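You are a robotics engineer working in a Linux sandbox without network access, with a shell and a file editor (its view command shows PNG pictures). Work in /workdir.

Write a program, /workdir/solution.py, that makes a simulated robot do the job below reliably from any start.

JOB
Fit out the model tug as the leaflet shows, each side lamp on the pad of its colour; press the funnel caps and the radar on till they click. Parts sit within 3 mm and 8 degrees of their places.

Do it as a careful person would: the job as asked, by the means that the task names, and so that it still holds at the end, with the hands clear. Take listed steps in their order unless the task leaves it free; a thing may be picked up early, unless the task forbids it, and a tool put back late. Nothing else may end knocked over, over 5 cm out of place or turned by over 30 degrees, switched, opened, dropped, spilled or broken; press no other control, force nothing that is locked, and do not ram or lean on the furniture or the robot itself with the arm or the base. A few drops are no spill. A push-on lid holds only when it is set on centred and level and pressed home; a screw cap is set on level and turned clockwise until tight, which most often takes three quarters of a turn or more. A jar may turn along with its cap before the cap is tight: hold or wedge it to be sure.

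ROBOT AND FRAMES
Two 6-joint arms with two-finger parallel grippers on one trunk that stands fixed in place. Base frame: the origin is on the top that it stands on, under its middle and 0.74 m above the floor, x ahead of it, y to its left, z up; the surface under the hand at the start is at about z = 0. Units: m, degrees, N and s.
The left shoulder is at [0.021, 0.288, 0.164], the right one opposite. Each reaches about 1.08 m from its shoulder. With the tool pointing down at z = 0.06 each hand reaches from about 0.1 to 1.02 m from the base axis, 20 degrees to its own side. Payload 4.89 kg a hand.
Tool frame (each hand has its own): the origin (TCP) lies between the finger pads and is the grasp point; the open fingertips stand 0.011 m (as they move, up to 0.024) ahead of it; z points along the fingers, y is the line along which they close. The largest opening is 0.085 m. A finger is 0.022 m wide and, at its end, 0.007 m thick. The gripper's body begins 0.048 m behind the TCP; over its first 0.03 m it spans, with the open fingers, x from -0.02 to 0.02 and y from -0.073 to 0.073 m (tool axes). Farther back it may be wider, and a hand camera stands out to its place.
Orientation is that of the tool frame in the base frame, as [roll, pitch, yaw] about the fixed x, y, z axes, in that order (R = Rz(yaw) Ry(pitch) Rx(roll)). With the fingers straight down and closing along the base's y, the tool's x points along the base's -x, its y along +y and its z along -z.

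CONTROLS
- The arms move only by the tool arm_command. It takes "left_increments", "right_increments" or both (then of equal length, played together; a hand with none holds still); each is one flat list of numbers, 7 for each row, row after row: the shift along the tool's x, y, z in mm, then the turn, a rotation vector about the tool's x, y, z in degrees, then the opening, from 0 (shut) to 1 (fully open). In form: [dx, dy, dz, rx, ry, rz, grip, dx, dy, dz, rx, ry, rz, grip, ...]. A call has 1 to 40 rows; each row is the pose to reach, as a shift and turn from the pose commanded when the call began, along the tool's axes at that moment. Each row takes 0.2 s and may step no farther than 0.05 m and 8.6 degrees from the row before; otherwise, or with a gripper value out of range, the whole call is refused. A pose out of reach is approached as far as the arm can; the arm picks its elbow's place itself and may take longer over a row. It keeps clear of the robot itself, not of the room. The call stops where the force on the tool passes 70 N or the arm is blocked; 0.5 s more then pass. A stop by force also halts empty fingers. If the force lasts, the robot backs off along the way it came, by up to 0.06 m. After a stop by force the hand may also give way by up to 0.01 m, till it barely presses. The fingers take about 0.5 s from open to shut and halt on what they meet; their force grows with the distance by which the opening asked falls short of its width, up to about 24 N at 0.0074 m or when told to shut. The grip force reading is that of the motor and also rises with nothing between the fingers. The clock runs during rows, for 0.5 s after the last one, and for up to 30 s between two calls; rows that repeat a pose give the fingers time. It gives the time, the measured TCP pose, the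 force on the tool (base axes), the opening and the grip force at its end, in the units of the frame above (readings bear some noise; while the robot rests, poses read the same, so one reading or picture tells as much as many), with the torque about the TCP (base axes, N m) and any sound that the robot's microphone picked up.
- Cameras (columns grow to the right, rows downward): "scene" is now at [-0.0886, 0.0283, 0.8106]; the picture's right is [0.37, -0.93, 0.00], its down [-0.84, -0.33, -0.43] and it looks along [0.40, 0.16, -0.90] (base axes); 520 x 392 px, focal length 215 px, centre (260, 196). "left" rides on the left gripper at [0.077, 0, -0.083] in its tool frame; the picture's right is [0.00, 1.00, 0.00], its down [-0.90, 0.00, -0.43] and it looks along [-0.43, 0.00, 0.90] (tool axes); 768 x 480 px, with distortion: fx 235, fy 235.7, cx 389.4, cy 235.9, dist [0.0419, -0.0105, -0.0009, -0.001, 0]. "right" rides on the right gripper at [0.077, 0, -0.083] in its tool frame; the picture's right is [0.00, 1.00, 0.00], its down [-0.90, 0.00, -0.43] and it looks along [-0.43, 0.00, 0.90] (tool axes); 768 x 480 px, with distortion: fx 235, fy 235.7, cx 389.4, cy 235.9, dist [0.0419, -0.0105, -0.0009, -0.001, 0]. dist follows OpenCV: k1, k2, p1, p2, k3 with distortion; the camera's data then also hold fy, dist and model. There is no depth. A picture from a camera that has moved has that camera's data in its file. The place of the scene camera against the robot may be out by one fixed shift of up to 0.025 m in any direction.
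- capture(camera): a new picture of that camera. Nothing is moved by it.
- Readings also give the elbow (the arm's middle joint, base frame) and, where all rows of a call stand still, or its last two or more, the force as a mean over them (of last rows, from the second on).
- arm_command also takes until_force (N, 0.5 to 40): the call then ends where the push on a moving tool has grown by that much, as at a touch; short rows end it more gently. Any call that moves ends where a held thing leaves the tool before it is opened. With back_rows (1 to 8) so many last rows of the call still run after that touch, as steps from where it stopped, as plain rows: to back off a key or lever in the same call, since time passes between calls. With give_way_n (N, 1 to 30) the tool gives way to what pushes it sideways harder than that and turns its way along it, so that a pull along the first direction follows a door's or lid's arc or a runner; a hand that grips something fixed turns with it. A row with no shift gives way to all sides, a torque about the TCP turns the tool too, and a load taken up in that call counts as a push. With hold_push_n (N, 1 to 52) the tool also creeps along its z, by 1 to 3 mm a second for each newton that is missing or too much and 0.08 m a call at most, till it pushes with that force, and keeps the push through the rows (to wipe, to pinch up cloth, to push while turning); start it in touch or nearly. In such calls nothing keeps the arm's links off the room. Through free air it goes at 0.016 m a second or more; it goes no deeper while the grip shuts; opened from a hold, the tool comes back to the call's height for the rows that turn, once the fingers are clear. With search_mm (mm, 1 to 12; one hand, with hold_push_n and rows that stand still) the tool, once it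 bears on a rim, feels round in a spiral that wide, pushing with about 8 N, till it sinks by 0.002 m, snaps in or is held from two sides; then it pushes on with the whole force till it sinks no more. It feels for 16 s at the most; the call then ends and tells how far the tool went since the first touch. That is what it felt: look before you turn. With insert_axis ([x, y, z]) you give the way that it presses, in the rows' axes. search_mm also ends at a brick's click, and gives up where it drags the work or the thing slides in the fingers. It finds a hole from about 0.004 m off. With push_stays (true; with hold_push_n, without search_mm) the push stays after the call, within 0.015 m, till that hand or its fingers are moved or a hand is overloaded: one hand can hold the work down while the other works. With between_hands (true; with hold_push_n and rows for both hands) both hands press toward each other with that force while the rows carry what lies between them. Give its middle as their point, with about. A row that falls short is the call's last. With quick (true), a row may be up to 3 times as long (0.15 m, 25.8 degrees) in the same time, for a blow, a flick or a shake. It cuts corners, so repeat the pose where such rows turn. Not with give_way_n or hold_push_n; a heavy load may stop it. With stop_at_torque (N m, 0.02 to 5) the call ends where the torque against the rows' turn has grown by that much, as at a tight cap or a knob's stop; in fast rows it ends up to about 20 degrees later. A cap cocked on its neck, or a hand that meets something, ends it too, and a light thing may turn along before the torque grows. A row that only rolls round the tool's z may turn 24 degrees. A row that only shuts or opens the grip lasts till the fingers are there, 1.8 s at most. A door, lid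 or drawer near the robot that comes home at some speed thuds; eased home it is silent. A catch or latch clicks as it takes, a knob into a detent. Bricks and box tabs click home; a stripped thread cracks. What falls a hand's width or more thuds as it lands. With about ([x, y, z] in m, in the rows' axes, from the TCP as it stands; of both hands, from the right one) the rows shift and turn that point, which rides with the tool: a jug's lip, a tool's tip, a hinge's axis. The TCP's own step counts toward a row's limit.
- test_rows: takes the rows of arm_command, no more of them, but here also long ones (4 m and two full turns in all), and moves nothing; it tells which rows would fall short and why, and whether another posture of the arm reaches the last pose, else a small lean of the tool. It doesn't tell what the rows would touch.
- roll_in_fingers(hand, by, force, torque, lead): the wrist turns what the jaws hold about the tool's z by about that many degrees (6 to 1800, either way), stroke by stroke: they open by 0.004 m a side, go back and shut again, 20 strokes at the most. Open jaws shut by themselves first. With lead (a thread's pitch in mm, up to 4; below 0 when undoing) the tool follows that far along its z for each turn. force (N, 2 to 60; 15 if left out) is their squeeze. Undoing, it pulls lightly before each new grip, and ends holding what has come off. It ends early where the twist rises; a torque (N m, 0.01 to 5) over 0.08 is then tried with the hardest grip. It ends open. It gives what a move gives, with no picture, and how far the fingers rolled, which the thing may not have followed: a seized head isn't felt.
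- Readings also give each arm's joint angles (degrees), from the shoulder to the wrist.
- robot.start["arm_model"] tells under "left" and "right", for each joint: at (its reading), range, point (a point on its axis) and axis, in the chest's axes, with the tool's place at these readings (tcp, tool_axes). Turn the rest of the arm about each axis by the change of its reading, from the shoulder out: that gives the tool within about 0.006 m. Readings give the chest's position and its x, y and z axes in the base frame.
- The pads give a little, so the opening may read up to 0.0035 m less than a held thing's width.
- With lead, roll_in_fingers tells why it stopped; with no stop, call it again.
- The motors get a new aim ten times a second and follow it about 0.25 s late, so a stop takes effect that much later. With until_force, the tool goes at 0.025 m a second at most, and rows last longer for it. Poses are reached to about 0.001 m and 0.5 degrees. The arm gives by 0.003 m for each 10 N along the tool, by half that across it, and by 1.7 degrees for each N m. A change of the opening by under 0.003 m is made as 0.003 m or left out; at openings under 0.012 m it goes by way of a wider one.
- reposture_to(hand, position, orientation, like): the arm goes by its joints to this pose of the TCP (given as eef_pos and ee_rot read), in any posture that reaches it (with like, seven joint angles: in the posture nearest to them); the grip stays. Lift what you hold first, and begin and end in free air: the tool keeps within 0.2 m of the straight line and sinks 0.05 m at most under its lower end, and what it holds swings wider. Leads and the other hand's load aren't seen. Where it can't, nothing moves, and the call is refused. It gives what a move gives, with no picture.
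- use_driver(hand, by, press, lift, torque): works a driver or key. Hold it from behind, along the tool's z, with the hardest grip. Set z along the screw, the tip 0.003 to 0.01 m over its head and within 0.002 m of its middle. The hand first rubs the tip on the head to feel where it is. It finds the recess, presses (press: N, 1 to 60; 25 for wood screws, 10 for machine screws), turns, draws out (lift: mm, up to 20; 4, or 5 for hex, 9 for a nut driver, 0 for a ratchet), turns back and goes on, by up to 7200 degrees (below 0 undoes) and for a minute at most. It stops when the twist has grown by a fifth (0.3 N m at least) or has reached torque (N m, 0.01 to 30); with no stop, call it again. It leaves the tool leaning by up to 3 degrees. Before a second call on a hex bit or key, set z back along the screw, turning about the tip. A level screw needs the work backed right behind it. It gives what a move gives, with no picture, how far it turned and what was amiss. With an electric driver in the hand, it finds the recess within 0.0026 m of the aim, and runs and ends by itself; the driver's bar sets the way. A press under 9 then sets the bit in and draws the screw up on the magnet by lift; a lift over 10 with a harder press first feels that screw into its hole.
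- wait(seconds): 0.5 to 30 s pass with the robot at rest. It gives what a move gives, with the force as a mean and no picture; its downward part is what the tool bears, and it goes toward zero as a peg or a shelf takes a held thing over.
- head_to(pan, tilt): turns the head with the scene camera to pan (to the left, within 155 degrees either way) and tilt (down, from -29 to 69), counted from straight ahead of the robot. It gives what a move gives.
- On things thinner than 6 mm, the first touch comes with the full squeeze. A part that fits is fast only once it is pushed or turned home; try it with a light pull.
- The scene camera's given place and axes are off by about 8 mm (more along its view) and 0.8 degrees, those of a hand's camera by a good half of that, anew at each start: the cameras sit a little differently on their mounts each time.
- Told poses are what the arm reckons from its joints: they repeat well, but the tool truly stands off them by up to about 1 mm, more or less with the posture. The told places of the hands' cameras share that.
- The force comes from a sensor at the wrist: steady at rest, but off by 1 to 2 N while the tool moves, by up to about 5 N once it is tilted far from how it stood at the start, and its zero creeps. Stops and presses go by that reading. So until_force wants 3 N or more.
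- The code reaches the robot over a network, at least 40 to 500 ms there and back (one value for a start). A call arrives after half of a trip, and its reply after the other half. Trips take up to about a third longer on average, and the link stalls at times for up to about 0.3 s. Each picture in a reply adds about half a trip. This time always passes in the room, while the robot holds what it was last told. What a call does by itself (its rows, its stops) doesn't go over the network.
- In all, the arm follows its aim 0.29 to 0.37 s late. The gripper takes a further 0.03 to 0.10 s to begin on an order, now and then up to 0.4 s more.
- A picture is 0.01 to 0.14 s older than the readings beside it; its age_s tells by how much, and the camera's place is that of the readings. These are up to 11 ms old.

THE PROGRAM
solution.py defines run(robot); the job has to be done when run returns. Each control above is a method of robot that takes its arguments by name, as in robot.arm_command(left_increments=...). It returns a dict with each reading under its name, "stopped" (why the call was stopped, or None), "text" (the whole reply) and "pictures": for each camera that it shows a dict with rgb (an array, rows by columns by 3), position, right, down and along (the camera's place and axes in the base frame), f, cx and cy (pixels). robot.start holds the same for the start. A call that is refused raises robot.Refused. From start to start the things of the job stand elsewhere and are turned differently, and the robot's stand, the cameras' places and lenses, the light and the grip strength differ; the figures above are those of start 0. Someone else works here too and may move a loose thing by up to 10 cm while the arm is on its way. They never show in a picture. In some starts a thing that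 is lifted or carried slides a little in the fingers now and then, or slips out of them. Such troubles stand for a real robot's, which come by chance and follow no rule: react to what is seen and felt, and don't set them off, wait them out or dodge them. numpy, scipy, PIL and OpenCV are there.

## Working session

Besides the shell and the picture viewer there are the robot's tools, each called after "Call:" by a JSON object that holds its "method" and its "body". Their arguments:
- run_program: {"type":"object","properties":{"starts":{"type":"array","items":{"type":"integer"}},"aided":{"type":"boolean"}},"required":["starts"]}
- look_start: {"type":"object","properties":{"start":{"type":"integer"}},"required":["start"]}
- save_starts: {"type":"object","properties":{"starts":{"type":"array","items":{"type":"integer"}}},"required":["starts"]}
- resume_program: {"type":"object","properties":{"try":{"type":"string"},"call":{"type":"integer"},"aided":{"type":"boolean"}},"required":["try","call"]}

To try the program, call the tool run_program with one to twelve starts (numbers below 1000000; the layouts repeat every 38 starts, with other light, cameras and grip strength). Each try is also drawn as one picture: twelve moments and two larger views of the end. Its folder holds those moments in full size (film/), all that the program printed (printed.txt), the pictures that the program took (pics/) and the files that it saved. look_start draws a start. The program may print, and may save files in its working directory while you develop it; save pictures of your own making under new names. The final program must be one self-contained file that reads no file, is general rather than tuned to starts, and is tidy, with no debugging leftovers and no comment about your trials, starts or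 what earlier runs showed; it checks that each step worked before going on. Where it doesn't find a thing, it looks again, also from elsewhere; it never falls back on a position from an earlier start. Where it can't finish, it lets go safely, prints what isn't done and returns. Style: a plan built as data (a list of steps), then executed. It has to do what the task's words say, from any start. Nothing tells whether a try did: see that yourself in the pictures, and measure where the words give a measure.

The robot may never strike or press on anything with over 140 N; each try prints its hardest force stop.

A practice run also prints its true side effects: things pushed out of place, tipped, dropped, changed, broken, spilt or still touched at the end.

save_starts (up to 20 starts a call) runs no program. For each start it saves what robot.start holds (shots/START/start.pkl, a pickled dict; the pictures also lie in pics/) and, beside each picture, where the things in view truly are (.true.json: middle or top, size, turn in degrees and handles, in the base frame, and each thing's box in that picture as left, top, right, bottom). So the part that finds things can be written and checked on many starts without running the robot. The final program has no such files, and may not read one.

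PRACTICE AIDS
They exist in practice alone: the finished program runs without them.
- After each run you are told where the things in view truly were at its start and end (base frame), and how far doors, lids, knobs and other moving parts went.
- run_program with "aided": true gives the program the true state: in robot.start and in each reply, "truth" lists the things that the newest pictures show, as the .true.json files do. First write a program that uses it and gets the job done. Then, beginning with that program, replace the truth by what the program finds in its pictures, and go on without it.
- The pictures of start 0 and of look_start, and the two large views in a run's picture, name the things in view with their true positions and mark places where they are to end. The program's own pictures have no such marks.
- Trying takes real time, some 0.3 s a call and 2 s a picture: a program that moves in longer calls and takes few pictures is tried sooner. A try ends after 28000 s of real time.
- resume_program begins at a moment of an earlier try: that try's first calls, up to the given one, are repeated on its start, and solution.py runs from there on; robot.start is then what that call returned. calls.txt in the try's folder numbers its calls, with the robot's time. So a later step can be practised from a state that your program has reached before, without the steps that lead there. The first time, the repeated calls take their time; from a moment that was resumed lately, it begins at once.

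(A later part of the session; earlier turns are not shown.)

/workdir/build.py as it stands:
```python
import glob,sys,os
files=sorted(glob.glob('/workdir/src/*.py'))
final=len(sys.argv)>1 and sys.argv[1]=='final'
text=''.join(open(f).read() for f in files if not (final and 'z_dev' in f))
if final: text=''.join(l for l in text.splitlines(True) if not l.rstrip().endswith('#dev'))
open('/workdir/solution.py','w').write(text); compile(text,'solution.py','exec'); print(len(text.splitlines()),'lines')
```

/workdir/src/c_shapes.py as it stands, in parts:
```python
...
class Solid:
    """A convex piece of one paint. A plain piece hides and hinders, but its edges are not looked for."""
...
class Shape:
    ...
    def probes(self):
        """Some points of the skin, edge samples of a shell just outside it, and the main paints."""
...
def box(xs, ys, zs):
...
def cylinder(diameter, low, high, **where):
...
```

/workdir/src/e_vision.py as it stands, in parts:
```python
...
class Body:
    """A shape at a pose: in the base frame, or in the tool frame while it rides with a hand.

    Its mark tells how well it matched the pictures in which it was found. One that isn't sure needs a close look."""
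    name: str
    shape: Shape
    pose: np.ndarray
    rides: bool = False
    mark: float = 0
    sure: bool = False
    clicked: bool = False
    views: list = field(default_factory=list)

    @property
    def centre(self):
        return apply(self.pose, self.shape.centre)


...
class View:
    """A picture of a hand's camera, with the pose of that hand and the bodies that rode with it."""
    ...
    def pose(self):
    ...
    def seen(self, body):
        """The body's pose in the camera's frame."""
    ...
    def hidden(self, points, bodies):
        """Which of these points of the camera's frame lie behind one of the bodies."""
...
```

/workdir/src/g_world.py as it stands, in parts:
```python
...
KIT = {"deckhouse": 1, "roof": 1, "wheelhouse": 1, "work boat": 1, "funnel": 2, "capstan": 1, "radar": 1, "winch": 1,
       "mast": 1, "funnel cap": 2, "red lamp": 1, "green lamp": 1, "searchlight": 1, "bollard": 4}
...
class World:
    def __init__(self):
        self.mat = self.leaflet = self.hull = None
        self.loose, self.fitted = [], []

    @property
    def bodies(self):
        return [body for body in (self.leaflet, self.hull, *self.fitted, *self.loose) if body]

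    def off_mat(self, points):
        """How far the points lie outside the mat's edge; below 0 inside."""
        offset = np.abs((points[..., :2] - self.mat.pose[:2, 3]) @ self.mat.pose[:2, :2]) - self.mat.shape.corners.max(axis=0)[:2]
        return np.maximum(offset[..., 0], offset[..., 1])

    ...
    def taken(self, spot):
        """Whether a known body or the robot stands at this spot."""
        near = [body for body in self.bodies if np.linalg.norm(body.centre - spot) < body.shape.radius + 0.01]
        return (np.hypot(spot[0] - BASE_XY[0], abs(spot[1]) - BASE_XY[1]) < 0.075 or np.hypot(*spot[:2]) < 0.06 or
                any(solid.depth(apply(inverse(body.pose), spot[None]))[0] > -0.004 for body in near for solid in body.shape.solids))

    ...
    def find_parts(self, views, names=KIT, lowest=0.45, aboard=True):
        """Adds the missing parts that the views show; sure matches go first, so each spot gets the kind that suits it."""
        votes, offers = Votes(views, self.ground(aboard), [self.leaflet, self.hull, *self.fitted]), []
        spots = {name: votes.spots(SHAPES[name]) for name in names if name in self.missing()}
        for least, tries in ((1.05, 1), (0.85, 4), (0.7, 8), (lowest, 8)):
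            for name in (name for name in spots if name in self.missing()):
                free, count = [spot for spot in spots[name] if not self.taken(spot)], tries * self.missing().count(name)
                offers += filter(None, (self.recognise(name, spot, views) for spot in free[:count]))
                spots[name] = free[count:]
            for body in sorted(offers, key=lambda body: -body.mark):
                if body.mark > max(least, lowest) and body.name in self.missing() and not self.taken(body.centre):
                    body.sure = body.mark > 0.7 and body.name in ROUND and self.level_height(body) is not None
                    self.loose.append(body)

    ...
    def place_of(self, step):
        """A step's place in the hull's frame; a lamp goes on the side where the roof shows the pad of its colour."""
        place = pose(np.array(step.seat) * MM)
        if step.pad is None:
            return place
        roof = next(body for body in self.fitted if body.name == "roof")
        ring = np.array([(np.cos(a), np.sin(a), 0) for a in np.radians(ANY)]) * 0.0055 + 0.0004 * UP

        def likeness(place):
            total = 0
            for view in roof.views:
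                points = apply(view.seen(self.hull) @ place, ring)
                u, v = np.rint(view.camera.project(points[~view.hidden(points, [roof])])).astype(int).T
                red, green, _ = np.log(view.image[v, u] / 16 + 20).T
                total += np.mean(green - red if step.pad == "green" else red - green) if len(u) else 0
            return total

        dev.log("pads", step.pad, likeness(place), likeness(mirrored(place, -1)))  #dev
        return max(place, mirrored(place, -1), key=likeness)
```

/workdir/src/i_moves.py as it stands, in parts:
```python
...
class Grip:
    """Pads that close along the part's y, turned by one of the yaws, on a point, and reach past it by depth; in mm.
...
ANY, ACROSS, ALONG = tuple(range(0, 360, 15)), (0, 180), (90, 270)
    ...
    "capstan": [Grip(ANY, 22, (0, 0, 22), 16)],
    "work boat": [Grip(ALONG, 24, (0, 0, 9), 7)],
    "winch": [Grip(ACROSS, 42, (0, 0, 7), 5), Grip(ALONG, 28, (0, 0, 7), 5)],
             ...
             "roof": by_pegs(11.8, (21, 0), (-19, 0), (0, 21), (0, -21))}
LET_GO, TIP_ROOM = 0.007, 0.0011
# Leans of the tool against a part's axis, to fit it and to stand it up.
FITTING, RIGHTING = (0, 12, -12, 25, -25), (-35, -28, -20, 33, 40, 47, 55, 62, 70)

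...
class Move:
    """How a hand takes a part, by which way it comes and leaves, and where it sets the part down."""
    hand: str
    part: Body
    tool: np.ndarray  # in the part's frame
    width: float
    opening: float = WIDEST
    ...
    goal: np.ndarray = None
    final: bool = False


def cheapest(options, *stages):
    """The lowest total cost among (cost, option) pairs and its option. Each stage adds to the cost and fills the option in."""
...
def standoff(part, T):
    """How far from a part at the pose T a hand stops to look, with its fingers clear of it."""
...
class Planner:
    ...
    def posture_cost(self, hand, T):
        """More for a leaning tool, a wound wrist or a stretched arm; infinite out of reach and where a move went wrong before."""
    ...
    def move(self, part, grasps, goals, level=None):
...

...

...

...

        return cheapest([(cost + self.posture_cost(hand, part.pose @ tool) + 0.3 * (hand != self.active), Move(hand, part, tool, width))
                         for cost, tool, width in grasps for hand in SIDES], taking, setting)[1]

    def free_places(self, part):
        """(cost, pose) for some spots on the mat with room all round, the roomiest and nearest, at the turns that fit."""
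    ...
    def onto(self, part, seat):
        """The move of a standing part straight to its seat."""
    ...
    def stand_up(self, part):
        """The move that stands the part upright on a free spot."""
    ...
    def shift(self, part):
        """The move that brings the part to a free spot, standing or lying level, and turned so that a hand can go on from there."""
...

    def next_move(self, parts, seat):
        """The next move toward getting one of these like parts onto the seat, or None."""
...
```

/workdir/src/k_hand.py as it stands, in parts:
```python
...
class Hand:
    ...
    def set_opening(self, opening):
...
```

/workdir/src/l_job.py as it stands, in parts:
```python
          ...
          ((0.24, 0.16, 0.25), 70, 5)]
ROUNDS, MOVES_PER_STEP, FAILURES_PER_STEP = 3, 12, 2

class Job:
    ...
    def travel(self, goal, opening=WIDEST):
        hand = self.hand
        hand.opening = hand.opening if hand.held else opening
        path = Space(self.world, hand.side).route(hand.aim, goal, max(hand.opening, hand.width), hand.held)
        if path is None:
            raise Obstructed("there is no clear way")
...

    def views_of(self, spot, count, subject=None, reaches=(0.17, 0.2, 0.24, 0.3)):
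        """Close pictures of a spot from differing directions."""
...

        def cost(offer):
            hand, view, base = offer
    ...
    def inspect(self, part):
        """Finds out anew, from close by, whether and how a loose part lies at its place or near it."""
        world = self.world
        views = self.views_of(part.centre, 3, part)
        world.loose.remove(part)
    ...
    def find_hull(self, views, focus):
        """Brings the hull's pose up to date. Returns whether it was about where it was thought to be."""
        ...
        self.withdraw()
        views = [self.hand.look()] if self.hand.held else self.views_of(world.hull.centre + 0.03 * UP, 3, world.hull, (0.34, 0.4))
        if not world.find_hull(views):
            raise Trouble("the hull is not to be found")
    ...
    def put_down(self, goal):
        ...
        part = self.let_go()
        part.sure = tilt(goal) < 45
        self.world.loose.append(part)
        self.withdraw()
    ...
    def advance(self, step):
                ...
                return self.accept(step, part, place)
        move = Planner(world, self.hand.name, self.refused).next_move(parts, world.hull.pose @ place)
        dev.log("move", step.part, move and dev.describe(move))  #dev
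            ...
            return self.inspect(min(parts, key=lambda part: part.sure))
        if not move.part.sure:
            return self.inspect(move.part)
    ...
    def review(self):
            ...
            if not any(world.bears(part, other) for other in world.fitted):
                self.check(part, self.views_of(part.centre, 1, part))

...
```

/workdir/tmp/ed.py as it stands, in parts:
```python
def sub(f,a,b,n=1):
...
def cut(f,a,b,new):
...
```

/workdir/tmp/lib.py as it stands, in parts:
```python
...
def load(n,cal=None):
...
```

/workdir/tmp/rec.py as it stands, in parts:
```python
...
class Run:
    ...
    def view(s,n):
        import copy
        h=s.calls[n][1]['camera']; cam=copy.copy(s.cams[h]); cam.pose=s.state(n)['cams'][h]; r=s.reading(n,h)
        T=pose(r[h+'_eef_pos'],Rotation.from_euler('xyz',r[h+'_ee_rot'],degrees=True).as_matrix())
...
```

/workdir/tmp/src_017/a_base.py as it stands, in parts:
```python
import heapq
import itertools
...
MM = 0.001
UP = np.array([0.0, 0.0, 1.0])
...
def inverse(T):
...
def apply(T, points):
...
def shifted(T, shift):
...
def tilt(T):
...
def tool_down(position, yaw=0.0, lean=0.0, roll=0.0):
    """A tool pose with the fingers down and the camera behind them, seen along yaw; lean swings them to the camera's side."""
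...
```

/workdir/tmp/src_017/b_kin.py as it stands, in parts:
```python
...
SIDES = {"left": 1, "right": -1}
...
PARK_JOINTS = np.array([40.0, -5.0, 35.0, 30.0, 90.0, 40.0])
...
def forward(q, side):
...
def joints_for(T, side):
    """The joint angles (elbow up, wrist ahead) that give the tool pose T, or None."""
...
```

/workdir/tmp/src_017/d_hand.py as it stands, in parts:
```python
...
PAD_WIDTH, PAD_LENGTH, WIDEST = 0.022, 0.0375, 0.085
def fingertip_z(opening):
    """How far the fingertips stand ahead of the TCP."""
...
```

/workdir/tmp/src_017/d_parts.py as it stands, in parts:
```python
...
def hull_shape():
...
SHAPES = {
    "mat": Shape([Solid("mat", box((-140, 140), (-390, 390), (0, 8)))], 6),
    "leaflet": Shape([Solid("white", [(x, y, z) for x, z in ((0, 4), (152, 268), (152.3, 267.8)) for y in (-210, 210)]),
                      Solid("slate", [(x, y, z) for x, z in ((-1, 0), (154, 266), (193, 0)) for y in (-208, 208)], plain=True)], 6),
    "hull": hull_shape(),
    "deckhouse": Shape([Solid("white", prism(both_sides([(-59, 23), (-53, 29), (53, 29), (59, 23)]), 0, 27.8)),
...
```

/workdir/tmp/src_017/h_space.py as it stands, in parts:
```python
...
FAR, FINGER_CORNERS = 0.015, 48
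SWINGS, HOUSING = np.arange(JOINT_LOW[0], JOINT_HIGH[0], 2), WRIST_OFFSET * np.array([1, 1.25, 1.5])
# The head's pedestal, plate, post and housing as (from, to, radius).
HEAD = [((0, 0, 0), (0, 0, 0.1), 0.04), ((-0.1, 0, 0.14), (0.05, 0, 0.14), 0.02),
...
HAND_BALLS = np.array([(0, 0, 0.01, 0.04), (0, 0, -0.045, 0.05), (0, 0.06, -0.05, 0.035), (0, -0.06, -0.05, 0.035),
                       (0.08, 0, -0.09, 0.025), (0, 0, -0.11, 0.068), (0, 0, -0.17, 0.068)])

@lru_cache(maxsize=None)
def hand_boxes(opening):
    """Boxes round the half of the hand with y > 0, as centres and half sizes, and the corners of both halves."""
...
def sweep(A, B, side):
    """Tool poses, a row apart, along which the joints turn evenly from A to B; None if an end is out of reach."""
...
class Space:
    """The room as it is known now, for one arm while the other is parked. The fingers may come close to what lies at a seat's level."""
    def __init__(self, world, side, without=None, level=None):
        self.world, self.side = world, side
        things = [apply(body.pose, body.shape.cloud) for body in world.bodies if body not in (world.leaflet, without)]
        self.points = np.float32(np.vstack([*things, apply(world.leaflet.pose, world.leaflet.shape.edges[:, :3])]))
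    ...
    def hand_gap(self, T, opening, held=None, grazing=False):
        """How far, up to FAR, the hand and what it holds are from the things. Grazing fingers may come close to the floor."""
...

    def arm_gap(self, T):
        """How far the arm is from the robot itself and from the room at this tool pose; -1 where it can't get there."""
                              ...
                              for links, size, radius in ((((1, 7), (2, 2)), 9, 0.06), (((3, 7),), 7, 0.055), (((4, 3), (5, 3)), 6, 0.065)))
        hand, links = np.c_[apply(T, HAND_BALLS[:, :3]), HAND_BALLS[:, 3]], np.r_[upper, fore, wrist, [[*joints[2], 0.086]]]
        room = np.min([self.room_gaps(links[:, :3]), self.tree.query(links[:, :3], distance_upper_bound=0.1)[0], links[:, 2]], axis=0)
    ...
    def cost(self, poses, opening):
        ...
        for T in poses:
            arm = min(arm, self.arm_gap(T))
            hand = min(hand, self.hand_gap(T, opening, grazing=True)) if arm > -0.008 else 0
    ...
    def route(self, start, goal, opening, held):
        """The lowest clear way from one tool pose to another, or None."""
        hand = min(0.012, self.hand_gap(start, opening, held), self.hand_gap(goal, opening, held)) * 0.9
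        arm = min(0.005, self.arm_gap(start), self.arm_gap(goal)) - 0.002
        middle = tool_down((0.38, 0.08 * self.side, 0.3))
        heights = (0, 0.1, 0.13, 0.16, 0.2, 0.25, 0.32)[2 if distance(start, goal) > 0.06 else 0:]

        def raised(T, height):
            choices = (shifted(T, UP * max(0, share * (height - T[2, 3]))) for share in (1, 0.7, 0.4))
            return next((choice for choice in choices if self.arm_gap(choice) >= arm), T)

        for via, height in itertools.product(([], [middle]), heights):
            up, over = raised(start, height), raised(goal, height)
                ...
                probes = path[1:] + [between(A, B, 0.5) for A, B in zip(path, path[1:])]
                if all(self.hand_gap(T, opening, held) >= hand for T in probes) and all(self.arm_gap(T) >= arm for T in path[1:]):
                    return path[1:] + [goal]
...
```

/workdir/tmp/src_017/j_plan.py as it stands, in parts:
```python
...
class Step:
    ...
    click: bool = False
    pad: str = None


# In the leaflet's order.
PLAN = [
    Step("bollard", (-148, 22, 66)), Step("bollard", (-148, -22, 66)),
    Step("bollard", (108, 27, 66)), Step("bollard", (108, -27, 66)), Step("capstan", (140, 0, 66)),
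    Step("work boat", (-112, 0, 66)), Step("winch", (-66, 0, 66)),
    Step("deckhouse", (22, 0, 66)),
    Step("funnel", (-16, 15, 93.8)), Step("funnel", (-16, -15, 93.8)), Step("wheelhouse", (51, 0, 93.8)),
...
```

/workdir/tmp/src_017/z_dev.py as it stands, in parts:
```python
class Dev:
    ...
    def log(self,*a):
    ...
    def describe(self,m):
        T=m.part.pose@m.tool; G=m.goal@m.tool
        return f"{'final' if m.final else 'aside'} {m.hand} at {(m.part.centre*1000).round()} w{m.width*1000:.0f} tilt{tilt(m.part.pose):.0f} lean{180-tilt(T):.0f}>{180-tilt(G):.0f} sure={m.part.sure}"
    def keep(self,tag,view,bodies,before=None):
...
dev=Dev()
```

```bash
cd /workdir && export OMP_NUM_THREADS=1 && cp -r src tmp/src_018 && cat tmp/ed.py && cat > tmp/e1.py <<'E'
exec(open('tmp/ed.py').read())
sub('d_parts.py','''    "hull": hull_shape(),''','''    "head mount": Shape([Solid("slate", cylinder(108, 0, 35)), Solid("slate", cylinder(88, 35, 86)),
                         Solid("slate", box((-40, 75), (-29, 29), (86, 111)))], 3),
    "hull": hull_shape(),''')
sub('g_world.py','''        self.loose, self.fitted = [], []
''','''        self.mount, self.loose, self.fitted = Body("head mount", SHAPES["head mount"], np.eye(4)), [], []
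''')
sub('g_world.py','(self.leaflet, self.hull, *self.fitted, *self.loose) if body]','(self.mount, self.leaflet, self.hull, *self.fitted, *self.loose) if body]')
sub('g_world.py',"< 0.075 or np.hypot(*spot[:2]) < 0.06 or","< 0.075 or")
sub('g_world.py',"[self.leaflet, self.hull, *self.fitted]), []","[body for body in self.bodies if body not in self.loose]), []")
sub('g_world.py','''    def off_mat(self, points):''','''    def at_turn_of(self, part):
        """The world as it will be when the last part of this kind is due, with no other part left loose."""
        future, last = copy.copy(self), max(k for k, step in enumerate(PLAN) if step.part == part.name)
        future.loose, future.fitted = [part], [Body(step.part, SHAPES[step.part], self.hull.pose @ step.place) for step in PLAN[:last]]
        return future

    def off_mat(self, points):''')
sub('g_world.py',"place = pose(np.array(step.seat) * MM)\n","place = step.place\n")
sub('j_plan.py','''    pad: str = None
''','''    pad: str = None

    @property
    def place(self):
        return pose(np.array(self.seat) * MM)
''')
sub('a_base.py','import heapq','import copy\nimport heapq')
sub('e_vision.py','''    clicked: bool = False
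''','''    clicked: bool = False
    can_wait: bool = False
''')
cut('h_space.py',"# The head's pedestal","@lru_cache(maxsize=None)\ndef hand_boxes",'''HEAD = [((0, 0, 0.11), (-0.11, 0, 0.8), 0.02), ((-0.09, 0, 0.78), (-0.09, 0, 0.85), 0.08)]  # post and housing: from, to, radius


@lru_cache(maxsize=None)
def hand_balls(opening):
    """The room that the robot's controller leaves round a hand, as balls (x, y, z, radius)."""
    y, tip = opening / 2, fingertip_z(opening)
    finger = np.array([(0, y + 0.004, tip - 0.008, 0.033), (0, y + 0.018, tip - 0.05, 0.042), (0, 0.045, -0.075, 0.045)])
    return np.r_[finger, finger * (1, -1, 1, 1), [(0.078, 0, -0.09, 0.028), (0, 0, -0.11, 0.068), (0, 0, -0.17, 0.068)]]


''')
sub('h_space.py','def arm_gap(self, T):','def arm_gap(self, T, opening=WIDEST):')
sub('h_space.py','''        hand, links = np.c_[apply(T, HAND_BALLS[:, :3]), HAND_BALLS[:, 3]], np.r_''','''        balls = hand_balls(round(opening, 3))
        hand, links = np.c_[apply(T, balls[:, :3]), balls[:, 3]], np.r_''')
sub('h_space.py','arm = min(arm, self.arm_gap(T))','arm = min(arm, self.arm_gap(T, opening))')
sub('h_space.py','self.arm_gap(start), self.arm_gap(goal))','self.arm_gap(start, opening), self.arm_gap(goal, opening))')
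sub('h_space.py','self.arm_gap(choice) >= arm','self.arm_gap(choice, opening) >= arm')
sub('h_space.py','all(self.arm_gap(T) >= arm for T in path[1:])','all(self.arm_gap(T, opening) >= arm for T in path[1:])')
sub('i_moves.py','[Grip(ALONG, 24, (0, 0, 9), 7)]','[Grip(ALONG, 24, (0, y, 9), 7, abs(y) / 10) for y in (0, 10, -10, 19, -19)]')
sub('i_moves.py','''    final: bool = False
''','''    final: bool = False
    cost: float = 0
''')
cut('i_moves.py',"        return cheapest([(cost + self.posture_cost(hand, part.pose @ tool)","    def free_places",'''        total, move = cheapest([(cost + self.posture_cost(hand, part.pose @ tool) + 0.3 * (hand != self.active), Move(hand, part, tool, width))
                                for cost, tool, width in grasps for hand in SIDES], taking, setting)
        return move and replace(move, cost=total)

''')
cut('i_moves.py',"    def next_move",None,'''    def aside(self, part):
        return self.stand_up(part) or self.shift(part)

    def rescue(self, due):
        """The move that fetches out a part which the growing tug would shut in before its turn, or None."""
        for part in self.world.loose:
            if part.name != due and not part.can_wait:
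                later = Planner(self.world.at_turn_of(part), self.active, []).aside(part)
                cost = later.cost if later else np.inf
                now = self.aside(part) if cost > TIGHT else later
                dev.log("wait", part.name, cost, now and now.cost) if cost > 4 else None  #dev
                if now and now.cost < cost - 1.5:
                    return now
                part.can_wait = later is not None
        return None

    def next_move(self, parts, seat):
        """The next move toward getting one of these like parts onto the seat, be it only to clear a neighbour away; or None."""
        parts = sorted(parts, key=lambda part: tilt(part.pose) / 30 - SIDES.get(self.active, 0) * part.centre[1])
        neighbours = [other for other in self.world.loose if other not in parts and
                      any(np.linalg.norm(other.centre - part.centre) < other.shape.radius + part.shape.radius + 0.04 for part in parts)]
        moves = itertools.chain((self.onto(part, seat) for part in parts), map(self.stand_up, parts), map(self.shift, parts), map(self.aside, neighbours))
        return next(filter(None, moves), None)
''')
sub('i_moves.py','LET_GO, TIP_ROOM = 0.007, 0.0011\n','LET_GO, TIP_ROOM = 0.007, 0.0011\nTIGHT = 4  # a move that costs more than this has little room\n')
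sub('l_job.py','''        hand.opening = hand.opening if hand.held else opening
        path = Space(self.world, hand.side).route(hand.aim, goal, max(hand.opening, hand.width), hand.held)
''','''        if not hand.held and opening < hand.opening:
            hand.set_opening(opening)
        hand.opening = hand.opening if hand.held else opening
        path = Space(self.world, hand.side).route(hand.aim, goal, max(hand.opening, hand.width), hand.held)
''')
cut('l_job.py',"    def views_of","        def cost(offer)",'''    def views_of(self, subject, count, reaches=(0.17, 0.2, 0.24, 0.3)):
        """Close pictures of a body from differing directions."""
        spaces, views, offers = {name: Space(self.world, side) for name, side in SIDES.items()}, [], []
        others, skin = [body for body in self.world.bodies if body is not subject], subject.shape.probes[0][:40, :3]
        for hand, yaw, lean in itertools.product(self.hands.values(), ANY[::2], (-12, 5, 25, 45)):
            for reach in reaches:
                T = tool_down(subject.centre, yaw, lean) @ pose(-apply(hand.camera.pose, (0, 0, reach)))
                view = View(None, hand.camera, T, [])
                if spaces[hand.name].arm_gap(T) > 0.005 and spaces[hand.name].hand_gap(T, WIDEST) >= FAR:
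                    covered = view.hidden(apply(view.seen(subject), skin), others).mean()
                    offers.append((hand, view, 8 * reach + 0.5 * (lean > 30) + 4 * covered))
                    break

''')
sub('l_job.py','self.views_of(part.centre, 3, part)','self.views_of(part, 3)',2)
sub('l_job.py','self.views_of(part.centre, 1, part)','self.views_of(part, 1)')
sub('l_job.py','self.views_of(world.hull.centre + 0.03 * UP, 3, world.hull, (0.34, 0.4))\n        if not world.find_hull(views):','self.views_of(world.hull, 3, (0.37, 0.43))\n        if not (views and world.find_hull(views)):')
cut('l_job.py',"        move = Planner(world, self.hand.name, self.refused).next_move","        if not move.part.sure",'''        planner = Planner(world, self.hand.name, self.refused)
        move = planner.rescue(step.part) or planner.next_move(parts, world.hull.pose @ place)
        dev.log("move", move and move.part.name, move and dev.describe(move))  #dev
        if move is None:
            self.refused.clear()
            doubtful = min(parts, key=lambda part: part.sure)
            self.inspect(doubtful)
            raise (Failure if doubtful.sure else Trouble)(f"there is no way to take the {step.part}")
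''')
sub('l_job.py',"        part.sure = tilt(goal) < 45\n","        part.sure, part.can_wait = tilt(goal) < 45, True\n")
sub('l_job.py','ROUNDS, MOVES_PER_STEP, FAILURES_PER_STEP = 3, 12, 2','ROUNDS, MOVES_PER_STEP, FAILURES_PER_STEP = 3, 16, 2')
sub('z_dev.py','''sure={m.part.sure}"''','''sure={m.part.sure} cost{m.cost:.1f}"''')
E
python3 tmp/e1.py && python3 build.py && cat > tmp/plan2.py <<'E'
exec(open('tmp/rec.py').read())
def world(n):
    if not n.isdigit(): return Run(n).world(0)
    W=World()
    for name,T in pickle.load(open(f'tmp/w/all{n}.pkl','rb')):
        b=Body(name,SHAPES[name],T)
        if name in KIT: W.loose.append(b)
        else: setattr(W,name,b)
    return W
def desc(m):
    T=m.part.pose@m.tool; G=m.goal@m.tool
    return f"{m.part.name}{'' if m.final else '*'}[{m.hand[0]} w{m.width*1000:.0f} t{tilt(m.part.pose):.0f} l{180-tilt(T):.0f}>{180-tilt(G):.0f} c{m.cost:.1f}"
def simulate(W,verbose=False):
    act=None; out=[]; cur={h:forward(PARK_JOINTS,s) for h,s in SIDES.items()}
    for st in PLAN:
        for k in range(8):
            t0=time.time(); P=Planner(W,act,[]); r=P.rescue(st.part)
            m=r or P.next_move([b for b in W.loose if b.name==st.part],W.hull.pose@st.place)
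            if not m: out.append(f'NONE:{st.part}'); b=[b for b in W.loose if b.name==st.part][0]; b.pose=W.hull.pose@st.place; W.loose.remove(b); W.fitted.append(b); break
            t1=time.time(); h=m.hand; sd=SIDES[h]; bad=' RESCUE'*bool(r)
            if act and act!=h:
                if Space(W,SIDES[act]).route(cur[act],forward(PARK_JOINTS,SIDES[act]),WIDEST,None) is None: bad+=' NOPARK'
                cur[act]=forward(PARK_JOINTS,SIDES[act])
            act=h; A=shifted(m.part.pose@m.tool,m.way); B=shifted(m.goal@m.tool,UP*standoff(m.part,m.goal))
            if Space(W,sd).route(cur[h],A,m.opening,None) is None: bad+=' NOROUTE1'
            if Space(W,sd,m.part).route(A,B,m.width,Body('h',m.part.shape,inverse(m.tool),True)) is None: bad+=' NOROUTE2'
            cur[h]=B
            if bad or m.cost>4.5 or verbose: out.append(desc(m)+f'{bad} {t1-t0:.0f}s]')
            m.part.pose=m.goal; m.part.can_wait=True
            if m.final: W.loose.remove(m.part); W.fitted.append(m.part); break
    return out
if __name__=='__main__':
  for n in sys.argv[1:]:
    t00=time.time(); out=simulate(world(n)); print(n,f'{time.time()-t00:.0f}s',' '.join(out),flush=True)
E
(python3 tmp/plan2.py 018_start11 018_start0 018_start13 018_start2 > tmp/p1.txt 2>&1 & python3 tmp/plan2.py 018_start12 018_start33 018_start9 018_start5 > tmp/p2.txt 2>&1; wait); cat tmp/p1.txt tmp/p2.txt
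```

```text
def sub(f,a,b,n=1):
    f='/workdir/src/'+f+'.py'
    s=open(f).read(); assert s.count(a)>=1,(f,a); assert n==0 or s.count(a)==1,(f,a,s.count(a)); open(f,'w').write(s.replace(a,b))
def cut(f,a,b,new):
    f='/workdir/src/'+f+'.py'
    s=open(f).read(); i=s.index(a); j=s.index(b,i+1) if b else len(s); open(f,'w').write(s[:i]+new+s[j:])
44 [ 354.17 -260.09   15.82] z [-1.   -0.07 -0.  ] y [ 0.07 -0.98 -0.19] offmat -74.9238837825209
Traceback (most recent call last):
  File "/workdir/tmp/plan2.py", line 12, in <module>
    print(n,b.centre*1000,'z',b.pose[:3,2],'y',b.pose[:3,1],'offmat',W.off_mat(b.centre)*1000); why(W,b,RIGHTING+SHIFTING,4)
                                                                                                                 ^^^^^^^^
NameError: name 'SHIFTING' is not defined. Did you mean: 'FITTING'?
44 [ 354.17 -260.09   15.82] z [-1.   -0.07 -0.  ] y [ 0.07 -0.98 -0.19] offmat -74.9238837825209
Traceback (most recent call last):
  File "/workdir/tmp/plan2.py", line 12, in <module>
    print(n,b.centre*1000,'z',b.pose[:3,2],'y',b.pose[:3,1],'offmat',W.off_mat(b.centre)*1000); why(W,b,RIGHTING+SHIFTING,4)
                                                                                                                 ^^^^^^^^
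NameError: name 'SHIFTING' is not defined. Did you mean: 'FITTING'?Traceback (most recent call last):
  File "/workdir/tmp/e1.py", line 2, in <module>
    sub('d_parts.py','''    "hull": hull_shape(),''','''    "head mount": Shape([Solid("slate", cylinder(108, 0, 35)), Solid("slate", cylinder(88, 35, 86)),
    ~~~^^^^^^^^^^^^^^^^^^^^^^^^^^^^^^^^^^^^^^^^^^^^^^^^^^^^^^^^^^^^^^^^^^^^^^^^^^^^^^^^^^^^^^^^^^^^^^^^^^^^^^^^^^^^^^^^^^^^^^^^^^^^^^^^^^^^^^^^^^^^^^^^^^^^^
                             Solid("slate", box((-40, 75), (-29, 29), (86, 111)))], 3),
                             ^^^^^^^^^^^^^^^^^^^^^^^^^^^^^^^^^^^^^^^^^^^^^^^^^^^^^^^^^^
        "hull": hull_shape(),''')
        ^^^^^^^^^^^^^^^^^^^^^^^^^
  File "<string>", line 3, in sub
FileNotFoundError: [Errno 2] No such file or directory: '/workdir/src/d_parts.py.py'
```

```bash
cd /workdir && export OMP_NUM_THREADS=1 && sed -i "s#f='/workdir/src/'+f+'.py'#f='/workdir/src/'+f.removesuffix('.py')+'.py'#" tmp/ed.py && sed -i "s/'self.views_of(part, 3)',2)/'self.views_of(part, 3)',0)/" tmp/e1.py && python3 tmp/e1.py && python3 build.py
cat > tmp/plan2.py <<'E'
exec(open('tmp/rec.py').read())
def world(n):
    if not n.isdigit(): return Run(n).world(0)
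    W=World()
    for name,T in pickle.load(open(f'tmp/w/all{n}.pkl','rb')):
        b=Body(name,SHAPES[name],T)
        if name in KIT: W.loose.append(b)
        else: setattr(W,name,b)
    return W
def desc(m):
    T=m.part.pose@m.tool; G=m.goal@m.tool
    return f"{m.part.name}{'' if m.final else '*'}[{m.hand[0]} w{m.width*1000:.0f} t{tilt(m.part.pose):.0f} l{180-tilt(T):.0f}>{180-tilt(G):.0f} c{m.cost:.1f}"
def simulate(W,verbose=False):
    act=None; out=[]; cur={h:forward(PARK_JOINTS,s) for h,s in SIDES.items()}
    for st in PLAN:
        for k in range(8):
            t0=time.time(); P=Planner(W,act,[]); r=P.rescue(st.part)
            m=r or P.next_move([b for b in W.loose if b.name==st.part],W.hull.pose@st.place)
            if not m: out.append(f'NONE:{st.part}'); b=[b for b in W.loose if b.name==st.part][0]; b.pose=W.hull.pose@st.place; W.loose.remove(b); W.fitted.append(b); break
            t1=time.time(); h=m.hand; sd=SIDES[h]; bad=' RESCUE'*bool(r)
            if act and act!=h:
                if Space(W,SIDES[act]).route(cur[act],forward(PARK_JOINTS,SIDES[act]),WIDEST,None) is None: bad+=' NOPARK'
                cur[act]=forward(PARK_JOINTS,SIDES[act])
            act=h; A=shifted(m.part.pose@m.tool,m.way); B=shifted(m.goal@m.tool,UP*standoff(m.part,m.goal))
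            if Space(W,sd).route(cur[h],A,m.opening,None) is None: bad+=' NOROUTE1'
            if Space(W,sd,m.part).route(A,B,m.width,Body('h',m.part.shape,inverse(m.tool),True)) is None: bad+=' NOROUTE2'
            cur[h]=B
            if bad or m.cost>4.5 or verbose: out.append(desc(m)+f'{bad} {t1-t0:.0f}s]')
            m.part.pose=m.goal; m.part.can_wait=True
            if m.final: W.loose.remove(m.part); W.fitted.append(m.part); break
    return out
if __name__=='__main__':
  for n in sys.argv[1:]:
    t00=time.time(); out=simulate(world(n)); print(n,f'{time.time()-t00:.0f}s',' '.join(out),flush=True)
E
(python3 tmp/plan2.py 018_start11 018_start0 018_start13 018_start2 > tmp/p1.txt 2>&1 & python3 tmp/plan2.py 018_start12 018_start33 018_start9 018_start5 > tmp/p2.txt 2>&1; wait); cat tmp/p1.txt tmp/p2.txt
```

```text
2041 lines
018_start11 20s work boat*[r w24 t0 l25>25 c4.5 1s]
018_start0 45s bollard*[r w16 t90 l28>62 c5.3 1s] deckhouse*[r w6 t9 l20>28 c6.0 5s]
018_start13 43s searchlight*[l w29 t90 l14>14 c1.1 RESCUE 23s] deckhouse*[r w6 t8 l17>25 c6.4 6s]
018_start2 18s 
018_start12 90s deckhouse*[l w58 t7 l46>40 c4.4 NOROUTE1 4s]
018_start33 14s 
018_start9 24s 
018_start5 19s 
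```

```bash
cd /workdir && export OMP_NUM_THREADS=1 && python3 - <<'E'
exec(open('tmp/ed.py').read())
sub('i_moves.py',"now = self.aside(part) if cost > TIGHT else later","now = self.aside(part) if later is None else self.stand_up(part) if cost > TIGHT else None")
E
python3 build.py; cat > tmp/t.py <<'E'
__name__='x'
exec(open('tmp/plan2.py').read())
W=world('018_start12')
for p in W.loose:
    t=time.time(); P=Planner(W.at_turn_of(p),None,[]); m=P.aside(p)
    if time.time()-t>1.5 or not m or m.cost>3: print(p.name,(p.centre*1000).round(),m and desc(m),round(time.time()-t,1))
d=[b for b in W.loose if b.name=='deckhouse'][0]; F=W.at_turn_of(d); F.loose=[b for b in W.loose if b.name not in('bollard','capstan','work boat','winch')]
m=Planner(F,'left',[]).next_move([d],F.hull.pose@PLAN[7].place); print(desc(m)); A=shifted(d.pose@m.tool,m.way); S=Space(F,SIDES[m.hand])
print(A[:3,3],A[:3,2],joints_for(A,S.side).round(),S.arm_gap(A,m.opening),S.hand_gap(A,m.opening),m.way)
for h in(.02,.05,.1,.15,.2): B=shifted(A,UP*h); print(h,S.arm_gap(B,m.opening),S.hand_gap(B,m.opening))
st=tool_down((.3,.1,.2))
for T in sweep(st,A,S.side): print(T[:3,3].round(2),round(S.arm_gap(T,m.opening)*1000),round(S.hand_gap(T,m.opening)*1000),end=';')
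E
python3 tmp/t.py
```

```text
2041 lines
deckhouse [135. 283.  25.] deckhouse*[l w58 t7 l52>47 c4.1 2.4
radar [424. -20.  16.] radar*[r w33 t89 l0>1 c0.4 2.8
capstan [ 121. -270.   10.] capstan*[l w22 t83 l20>13 c0.9 3.1
funnel cap [109.   5.   8.] funnel cap*[r w24 t0 l24>24 c2.8 25.1
deckhouse*[l w58 t7 l46>40 c4.1
[0.07 0.24 0.07] [ 0.6   0.38 -0.7 ] [ 91.  -9. 148. 109. 126. -41.] 0.0008564522094989067 0.015 [-0.04 -0.03  0.05]
0.02 -0.024717568365208463 0.015
0.05 -0.05629384105334869 0.015
0.1 -0.09339774616693143 0.015
0.15 -0.11550239618685866 0.015
0.2 -0.1267230756754825 0.015
[0.28 0.1  0.19] 46 15;[0.26 0.1  0.18] 44 15;[0.24 0.1  0.17] 41 15;[0.23 0.11 0.16] 38 15;[0.21 0.11 0.15] 36 15;[0.19 0.11 0.14] 34 15;[0.18 0.12 0.13] 32 15;[0.17 0.13 0.13] 31 15;[0.15 0.14 0.12] 30 15;[0.14 0.14 0.11] 29 15;[0.13 0.15 0.11] 28 15;[0.12 0.16 0.1 ] 25 15;[0.11 0.17 0.1 ] 13 15;[0.1  0.18 0.09] 6 15;[0.09 0.19 0.09] 5 15;[0.08 0.2  0.08] 10 15;[0.08 0.21 0.08] 19 15;[0.07 0.22 0.08] 12 15;[0.07 0.23 0.07] 7 15;[0.07 0.24 0.07] 1 15;[0.07 0.24 0.07] 1 15;
```

```bash
cd /workdir && export OMP_NUM_THREADS=1 && python3 - <<'E'
exec(open('tmp/ed.py').read())
cut('i_moves.py',"        for part in self.world.loose:\n            if part.name != due","    def next_move",'''        for part, planning in itertools.product(self.world.loose, (Planner.stand_up, Planner.shift)):
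            if part.name != due and not part.can_wait:
                later = planning(Planner(self.world.at_turn_of(part), self.active, []), part)
                now = None if later and later.cost < TIGHT else planning(self, part)
                if now and (later is None or now.cost < later.cost - 1.5):
                    return now
                part.can_wait = later is not None
        return None

''')
sub('i_moves.py','''    def aside(self, part):
        return self.stand_up(part) or self.shift(part)

''','')
sub('i_moves.py','''        moves = itertools.chain((self.onto(part, seat) for part in parts), map(self.stand_up, parts), map(self.shift, parts), map(self.aside, neighbours))
        return next(filter(None, moves), None)
''','''        moves = itertools.chain((self.onto(part, seat) for part in parts),
                                *(map(planning, group) for group in (parts, neighbours) for planning in (self.stand_up, self.shift)))
        return next(filter(None, moves), None)
''')
sub('i_moves.py','''        total, move = cheapest(''','''        def leaving(move):
            space, held = vacated[move.hand], Body(part.name, part.shape, inverse(move.tool), rides=True)
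            return 0 if space.route(shifted(part.pose @ move.tool, move.way), space.middle, move.opening, held) else np.inf, move

        total, move = cheapest(''')
sub('i_moves.py','for hand in SIDES], taking, setting)','for hand in SIDES], taking, setting, leaving)')
sub('h_space.py','''        middle = tool_down((0.38, 0.08 * self.side, 0.3))
''','')
sub('h_space.py','([], [middle])','([], [self.middle])')
sub('h_space.py','self.world, self.side = world, side\n','self.world, self.side, self.middle = world, side, tool_down((0.38, 0.08 * side, 0.3))\n')
E
python3 build.py; (python3 tmp/plan2.py 018_start12 018_start11 018_start0 018_start3 018_start8 018_start20 018_start25 39 42 44 45 48 > tmp/p1.txt 2>&1 & python3 tmp/plan2.py 018_start13 51 53 55 60 61 64 66 68 69 70 75 > tmp/p2.txt 2>&1; wait); cat tmp/p1.txt tmp/p2.txt
```

```text
2040 lines
018_start12 62s funnel cap*[l w23 t0 l12>12 c1.8 RESCUE 37s] deckhouse*[r w6 t7 l16>20 c5.6 10s]
018_start11 19s work boat*[r w24 t0 l25>25 c4.5 1s]
018_start0 43s bollard*[r w16 t90 l28>62 c5.3 1s] deckhouse*[r w6 t9 l20>28 c6.0 4s]
018_start3 24s 
018_start8 21s 
018_start20 32s radar*[r w38 t90 l28>62 c4.4 RESCUE 3s] deckhouse*[l w6 t7 l29>33 c6.0 5s]
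018_start25 24s 
39 26s deckhouse*[r w6 t0 l0>0 c4.9 4s]
42 19s 
44 16s 
45 15s 
48 12s 
018_start13 42s deckhouse*[r w6 t8 l17>25 c6.4 6s]
51 41s deckhouse*[r w6 t8 l17>25 c6.4 5s] searchlight*[r w14 t90 l43>47 c5.1 0s]
53 19s 
55 22s 
60 50s 
61 24s 
64 43s deckhouse*[r w6 t10 l14>20 c5.5 7s]
66 19s searchlight*[r w14 t89 l27>62 c4.5 RESCUE 8s]
68 23s wheelhouse*[l w49 t12 l45>55 c5.2 2s]
69 11s 
70 22s 
75 26s 
```

```bash
cd /workdir && export OMP_NUM_THREADS=1 && n=$(grep -n "move winch" runs/018_start9/log.txt | head -1 | cut -d: -f1); sed -n "$n,+42p" runs/018_start9/log.txt | grep -v -E " (hull|lined up|at grasp|STEP) " | cut -c1-170; echo; grep -B9 -A6 "did not close" runs/018_start20/log.txt | cut -c1-170
```

```text
196 435s move winch final left at [371. 451.  23.] w42 tilt21 lean21>0 sure=False
202 449s inspect winch 0.71 [1.3 0.6 -0.1 0.6 -2.4 -0.2] 18.55
202 449s move winch final left at [371. 452.  23.] w42 tilt19 lean19>0 sure=True
204 455s confirm 0.79 0.71 [0.1 -0.0 -0.0 -0.0 -0.4 -0.2]
207 462s width 42.00 42.00 [-0.5 0.6 0.2]
208 462s settled 0.13 [1.0 -0.1 0.0] [-0.2 1.2 0.1]
209 464s REPLY stopped in row 6 (left hand): the held thing left the tool; the commanded pose is now the measured one ['stopped in row 6 (left hand): the held thing left 
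209 464s TROUBLE the part slipped out of the fingers
222 499s inspect winch 0.54 [20.4 21.6 3.3 -12.0 10.8 64.0] 15.30
222 499s move winch final right at [382. 482.  18.] w42 tilt15 lean11>25 sure=True
224 503s confirm 0.47 0.54 [2.0 0.8 -0.3 -0.6 -6.5 0.7]
226 505s confirm 0.44 0.54 [1.1 1.5 -2.2 4.6 -8.3 0.3]
228 508s confirm 0.51 0.54 [3.4 0.5 0.0 -0.0 -0.0 2.2]
232 516s width 42.00 42.00 [0.1 -0.2 0.4]
233 516s settled 0.08 [-1.1 -0.1 -0.1] [-0.6 -0.0 0.5]
236 524s SLID 0.02 0.06 [0.8 -0.1 1.7] [0.3 6.1 -0.6]
238 526s held 0.08 0.09 [1.1 0.0 1.9] [0.1 12.7 0.0]
241 534s lowered [-1.2 -0.5 2.4]
242 536s pushed [-1.2 -0.5 2.3]
245 540s HULL refit 0.14
245 540s sits winch 0.79 0.54 [-0.8 0.1 -1.2 0.3 0.0 0.8] []
245 540s move deckhouse final right at [284. 303.  26.] w58 tilt0 lean0>1 sure=False
251 553s inspect deckhouse 1.32 [-1.1 0.0 -0.0 -0.2 -0.0 -0.1] 0.17
251 553s move deckhouse final right at [285. 303.  26.] w58 tilt0 lean0>1 sure=True
253 556s confirm 1.36 1.32 [0.1 0.0 0.0 0.2 0.0 0.1]
256 563s width 58.00 58.00 [-0.1 0.8 0.3]
257 563s settled 0.34 [0.1 -0.1 -0.0] [0.2 -0.1 -0.1]
258 566s REPLY stopped in row 6 (right hand): the held thing left the tool; the commanded pose is now the measured one ['stopped in row 6 (right hand): the held thing lef
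258 566s TROUBLE the part slipped out of the fingers
267 582s inspect deckhouse 1.31 [0.8 1.8 -0.0 0.1 -0.3 164.9] 0.18
267 582s move deckhouse final right at [286. 305.  26.] w58 tilt0 lean0>1 sure=True
270 591s confirm 1.39 1.31 [-0.1 0.1 0.0 0.2 0.1 -0.1]
273 598s width 58.00 58.00 [0.1 -0.2 0.3]
274 598s settled 0.39 [-0.1 -0.0 0.2] [0.2 -0.0 -0.1]

6 12s room 0.10 0.35 0.28
45 80s room 0.19 0.35 0.25
45 80s survey 40.32 missing [] hull [265.2 105.0 45.5] -89.98 0.02 winch:0.72 work boat:0.56
45 80s STEP 0 bollard cpu 40.32 MB 247
45 80s move bollard final right at [ 384. -219.   18.] w16 tilt0 lean0>0 sure=True
47 114s confirm 1.35 1.26 [0.0 -0.1 -0.0 0.0 -0.0 0.0]
49 119s at grasp [-0.4 -0.1 0.3 -0.0 -0.0 0.1] [-0.3 -0.4 0.0]
50 120s width 0.00 15.80 [-0.3 0.1 0.1]
50 120s TROUBLE the fingers did not close on the bollard as they should
52 124s move bollard final right at [ 384. -219.   18.] w16 tilt0 lean0>0 sure=False
59 139s inspect bollard
59 139s move bollard final right at [ 332. -222.   18.] w16 tilt0 lean0>0 sure=True
62 148s confirm 1.30 1.20 [0.3 0.0 -0.4 -0.4 -0.2 -0.2]
64 153s at grasp [-0.3 -0.2 1.0 -0.1 -0.1 -0.2] [-0.1 -0.4 0.5]
65 154s width 15.60 15.80 [-0.1 -0.4 0.1]
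```

```bash
cd /workdir && export OMP_NUM_THREADS=1 && grep -E "sits winch|inspect winch" runs/018_start*/log.txt runs/017*/log.txt | sed 's/runs.//; s/.log.txt//' | cut -c1-110; cat tmp/lib.py | head -40
```

```text
018_start0:198 383s inspect winch 0.79 [0.9 0.9 -0.1 1.6 -0.3 -179.9] 1.27
018_start0:220 417s sits winch 0.61 0.79 [0.1 -0.3 0.4 -0.4 -1.0 -0.1] []
018_start12:215 448s inspect winch 0.83 [0.0 0.1 0.1 -0.2 0.2 -0.3] 20.95
018_start12:232 481s sits winch 0.37 0.83 [-0.1 -0.2 0.1 -0.3 0.1 -0.0] []
018_start12:469 1231s sits winch 0.54 0.83 [-0.1 -1.0 -0.5 -2.1 0.2 -0.5] []
018_start12:586 1709s sits winch 0.53 0.83 [0.1 0.5 -1.1 0.9 0.2 0.3] []
018_start12:702 2149s sits winch 0.51 0.83 [-0.2 0.5 -0.9 0.9 0.4 -1.1] []
018_start13:171 327s inspect winch 0.78 [0.6 0.4 -0.4 -0.4 0.0 179.7] 0.67
018_start13:190 361s sits winch 0.26 0.78 [0.4 0.1 0.6 0.0 0.2 0.1] []
018_start13:196 371s sits winch 0.54 0.78 [0.0 -0.1 -0.1 -0.3 -0.2 -0.2] []
018_start2:161 294s inspect winch 0.78 [0.9 -0.6 0.4 -0.1 -0.5 0.1] 14.56
018_start2:182 337s sits winch 0.30 0.78 [0.1 0.1 0.2 0.4 0.4 0.4] []
018_start20:200 410s inspect winch 0.70 [0.3 -0.0 0.2 -0.6 -0.9 -1.2] 19.09
018_start20:217 445s sits winch 0.29 0.70 [-0.7 -0.1 0.2 -0.1 -0.5 -0.4] []
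018_start20:560 1129s sits winch 0.59 0.70 [0.0 0.3 -0.2 0.7 -0.1 -0.5] []
018_start25:163 316s inspect winch 1.00 [-0.1 0.2 0.1 0.3 0.1 -0.1] 0.31
018_start25:179 345s sits winch 0.06 1.00 [-0.6 0.0 0.7 0.3 0.3 0.5] []
018_start25:185 356s sits winch 0.38 1.00 [0.1 0.3 -0.2 0.7 -0.3 0.2] []
018_start25:537 1087s sits winch 0.50 1.00 [0.1 0.2 -0.2 0.0 0.2 0.2] []
018_start3:206 411s inspect winch 0.72 [-0.4 -0.2 -0.1 0.7 -0.9 179.9] 0.36
018_start3:224 444s sits winch 0.36 0.72 [-0.0 -0.1 0.2 -0.2 -0.9 0.3] []
018_start3:580 1170s sits winch 0.60 0.72 [-0.3 -1.0 -1.0 -2.2 0.7 2.1] []
018_start33:164 299s inspect winch 0.82 [0.0 -0.1 0.0 -0.1 -0.9 -179.9] 0.40
018_start33:180 324s inspect winch 0.66 [24.4 -17.4 -7.0 -0.4 -4.0 -9.2] 4.04
018_start33:199 353s sits winch 0.38 0.66 [0.1 0.1 0.5 -0.2 -0.7 -0.1] []
018_start5:213 432s inspect winch 0.45 [2.0 0.2 2.3 0.6 -8.5 4.9] 24.14
018_start5:264 551s inspect winch 0.66 [0.5 0.3 0.2 -0.0 -1.5 -0.8] 17.18
018_start5:282 583s sits winch 0.19 0.66 [-0.4 -0.1 0.6 -0.4 0.0 0.3] []
018_start5:288 591s sits winch 0.37 0.66 [0.1 0.2 -0.2 0.6 0.0 0.3] []
018_start8:212 443s inspect winch 0.98 [0.1 -0.1 -0.2 0.2 0.2 179.8] 0.22
018_start8:229 478s sits winch 0.14 0.98 [0.2 0.2 0.5 0.4 0.3 -0.3] []
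018_start8:235 489s sits winch 0.45 0.98 [-0.2 0.1 0.1 -0.1 -0.4 -0.3] []
018_start8:576 1174s sits winch 0.54 0.98 [0.1 0.1 -0.6 -0.7 -0.7 -0.6] []
018_start9:202 449s inspect winch 0.71 [1.3 0.6 -0.1 0.6 -2.4 -0.2] 18.55
018_start9:222 499s inspect winch 0.54 [20.4 21.6 3.3 -12.0 10.8 64.0] 15.30
018_start9:245 540s sits winch 0.79 0.54 [-0.8 0.1 -1.2 0.3 0.0 0.8] []
018_start9:572 1246s sits winch 0.04 0.54 [0.6 0.1 -0.4 -1.0 -0.2 0.6] []
018_start9:580 1266s sits winch 0.12 0.54 [0.4 -0.5 -1.3 -2.1 0.2 -0.3] []
018_start9:587 1282s inspect winch 0.54 [-17.1 -0.1 13.5 0.3 81.6 6.7] 81.62
018_start9:644 1402s sits winch 0.45 0.54 [0.8 0.2 -0.1 0.4 -0.0 -0.6] []
018_start9:646 1405s sits winch 0.35 0.54 [0.3 -0.1 0.2 0.0 -0.1 -0.0] []
017_start42:218 401s inspect winch 0.82 [0.0 0.4 -0.3 0.0 0.1 -179.7] 0.09
017_start42:235 428s sits winch 0.72 0.82 [-0.0 -0.2 -0.0 -0.4 0.1 -0.9]
017_start44:202 372s inspect winch 0.85 [-0.2 -0.9 1.4 -1.0 0.8 0.3] 1.25
017_start44:220 402s sits winch 0.58 0.85 [0.2 0.2 0.8 0.0 0.7 0.5]
017_start53:177 331s inspect winch 0.81 [0.3 0.1 0.7 0.8 -0.3 -0.4] 0.44
017_start53:186 349s inspect winch 0.86 [-0.0 -0.1 -0.3 -0.0 -0.1 0.1] 0.25
017_start53:195 367s inspect winch 0.84 [0.1 0.1 -0.0 0.5 0.2 -180.0] 0.18
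017_start53:204 385s inspect winch 0.84 [0.1 0.0 -0.0 -1.0 -0.3 180.0] 0.29
017_start53:213 403s inspect winch 0.83 [0.2 -0.1 0.1 0.3 -0.4 -179.6] 0.36
017_start53:222 421s inspect winch 0.86 [-0.0 -0.2 0.0 0.2 -0.2 -179.9] 0.16
017_start53:231 439s inspect winch 0.85 [0.1 -0.1 -0.2 1.0 0.2 -180.0] 0.48
017_start53:248 468s sits winch 0.80 0.85 [-0.2 0.3 0.2 0.7 0.1 0.4]
import glob,pickle,time,sys,os
SRC=['a_base','b_kin','c_paints','c_shapes','d_hand','d_parts','e_vision']+sorted(os.path.basename(f)[:-3] for f in glob.glob('/workdir/src/[f-z]_*.py'))
for _f in SRC: exec(compile(open(f'/workdir/src/{_f}.py').read(),f'/workdir/src/{_f}.py','exec'))
np.set_printoptions(precision=2,suppress=True,linewidth=200)
STARTS=[39,42,44,45,48,51,53,55,60,61,64,66,68,69,70,75]
MOUNT0=pose([.0767,0,-.0829],Rotation.from_matrix([[0,-0.9026,-0.4305],[1,0,0],[0,-0.4305,0.9026]]).as_matrix())
def mount_err(c):
    d=inverse(MOUNT0)@c.pose; return np.r_[d[:3,3]*1000,np.degrees(rotvec(d[:3,:3]))]
def draw(view,bodies,others=(),scale=3,box=None,reach=None,gamma=.75):
    O=[(b,view.outline(b,list(bodies)+list(others))) for b in bodies]
    if box is None:
        uv=np.vstack([view.camera.project(apply(view.seen(b),b.shape.corners)) for b in bodies]); c=(uv.min(0)+uv.max(0))/2; r=(uv.max(0)-uv.min(0)).max()/2+5
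        box=(c[0]-r,c[1]-r,c[0]+r,c[1]+r)
    if scale>30: scale=scale/(box[2]-box[0])
    size=(round((box[2]-box[0])*scale),round((box[3]-box[1])*scale))
    im=cv2.warpAffine((255*(view.rgb/255.)**gamma).astype('u1'),np.array([[scale,0,-box[0]*scale],[0,scale,-box[1]*scale]],float),size,flags=cv2.INTER_CUBIC)
    for b,o in O:
        for p in (o[1]-box[:2])*scale: cv2.circle(im,tuple(int(v) for v in (p*16).round()),10,(255,0,255),-1,cv2.LINE_AA,4)
        if reach:
            m=view.find_edges(b,list(bodies)+list(others),reach)
            for p,w in zip((m[1]-box[:2])*scale,m[3]):
                if w>.2: cv2.circle(im,tuple(int(v) for v in (p*16).round()),8,(0,255,255),-1,cv2.LINE_AA,4)
    return im
def sheet(ims,cols,fn):
    h=max(i.shape[0] for i in ims); w=max(i.shape[1] for i in ims)
    S=np.zeros((h*-(-len(ims)//cols),w*cols,3),'u1')
    for k,i in enumerate(ims): S[k//cols*h:k//cols*h+i.shape[0],k%cols*w:k%cols*w+i.shape[1]]=i
    cv2.imwrite(fn,S[...,::-1])
View.rgb=property(lambda v:np.clip(v.image/16,0,255).astype('u1'))
def load(n,cal=None):
    A=pickle.load(open(f'/workdir/data/s{n}.pkl','rb')); V={}; M={}
    for h in ('left','right'):
        cam=Camera([p for p in A if p['hand']==h][0],np.eye(4)); cam.pose=cal[n,h] if cal else MOUNT0.copy()
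        V[h]=[]
        for p in A:
            if p['hand']==h:
                v=View(cam.straighten(p['rgb']),cam,pose(p['tcp'],p['R']),[Body('hand',hand_shape(round(p['width'],3)),np.eye(4),True)]); v.tag=p['tag']; v.told=np.array(p['position']); v.width=p['width']; v.side=h; V[h].append(v)
    return V,M,pickle.load(open(f'/workdir/data/t{n}.pkl','rb'))
def ortho(v,T,xs,ys,z,res=.25):
    X,Y=np.meshgrid(np.arange(*xs,res),np.arange(ys[1],ys[0],-res)); P=np.stack([X,Y,X*0+z],-1)*MM
```

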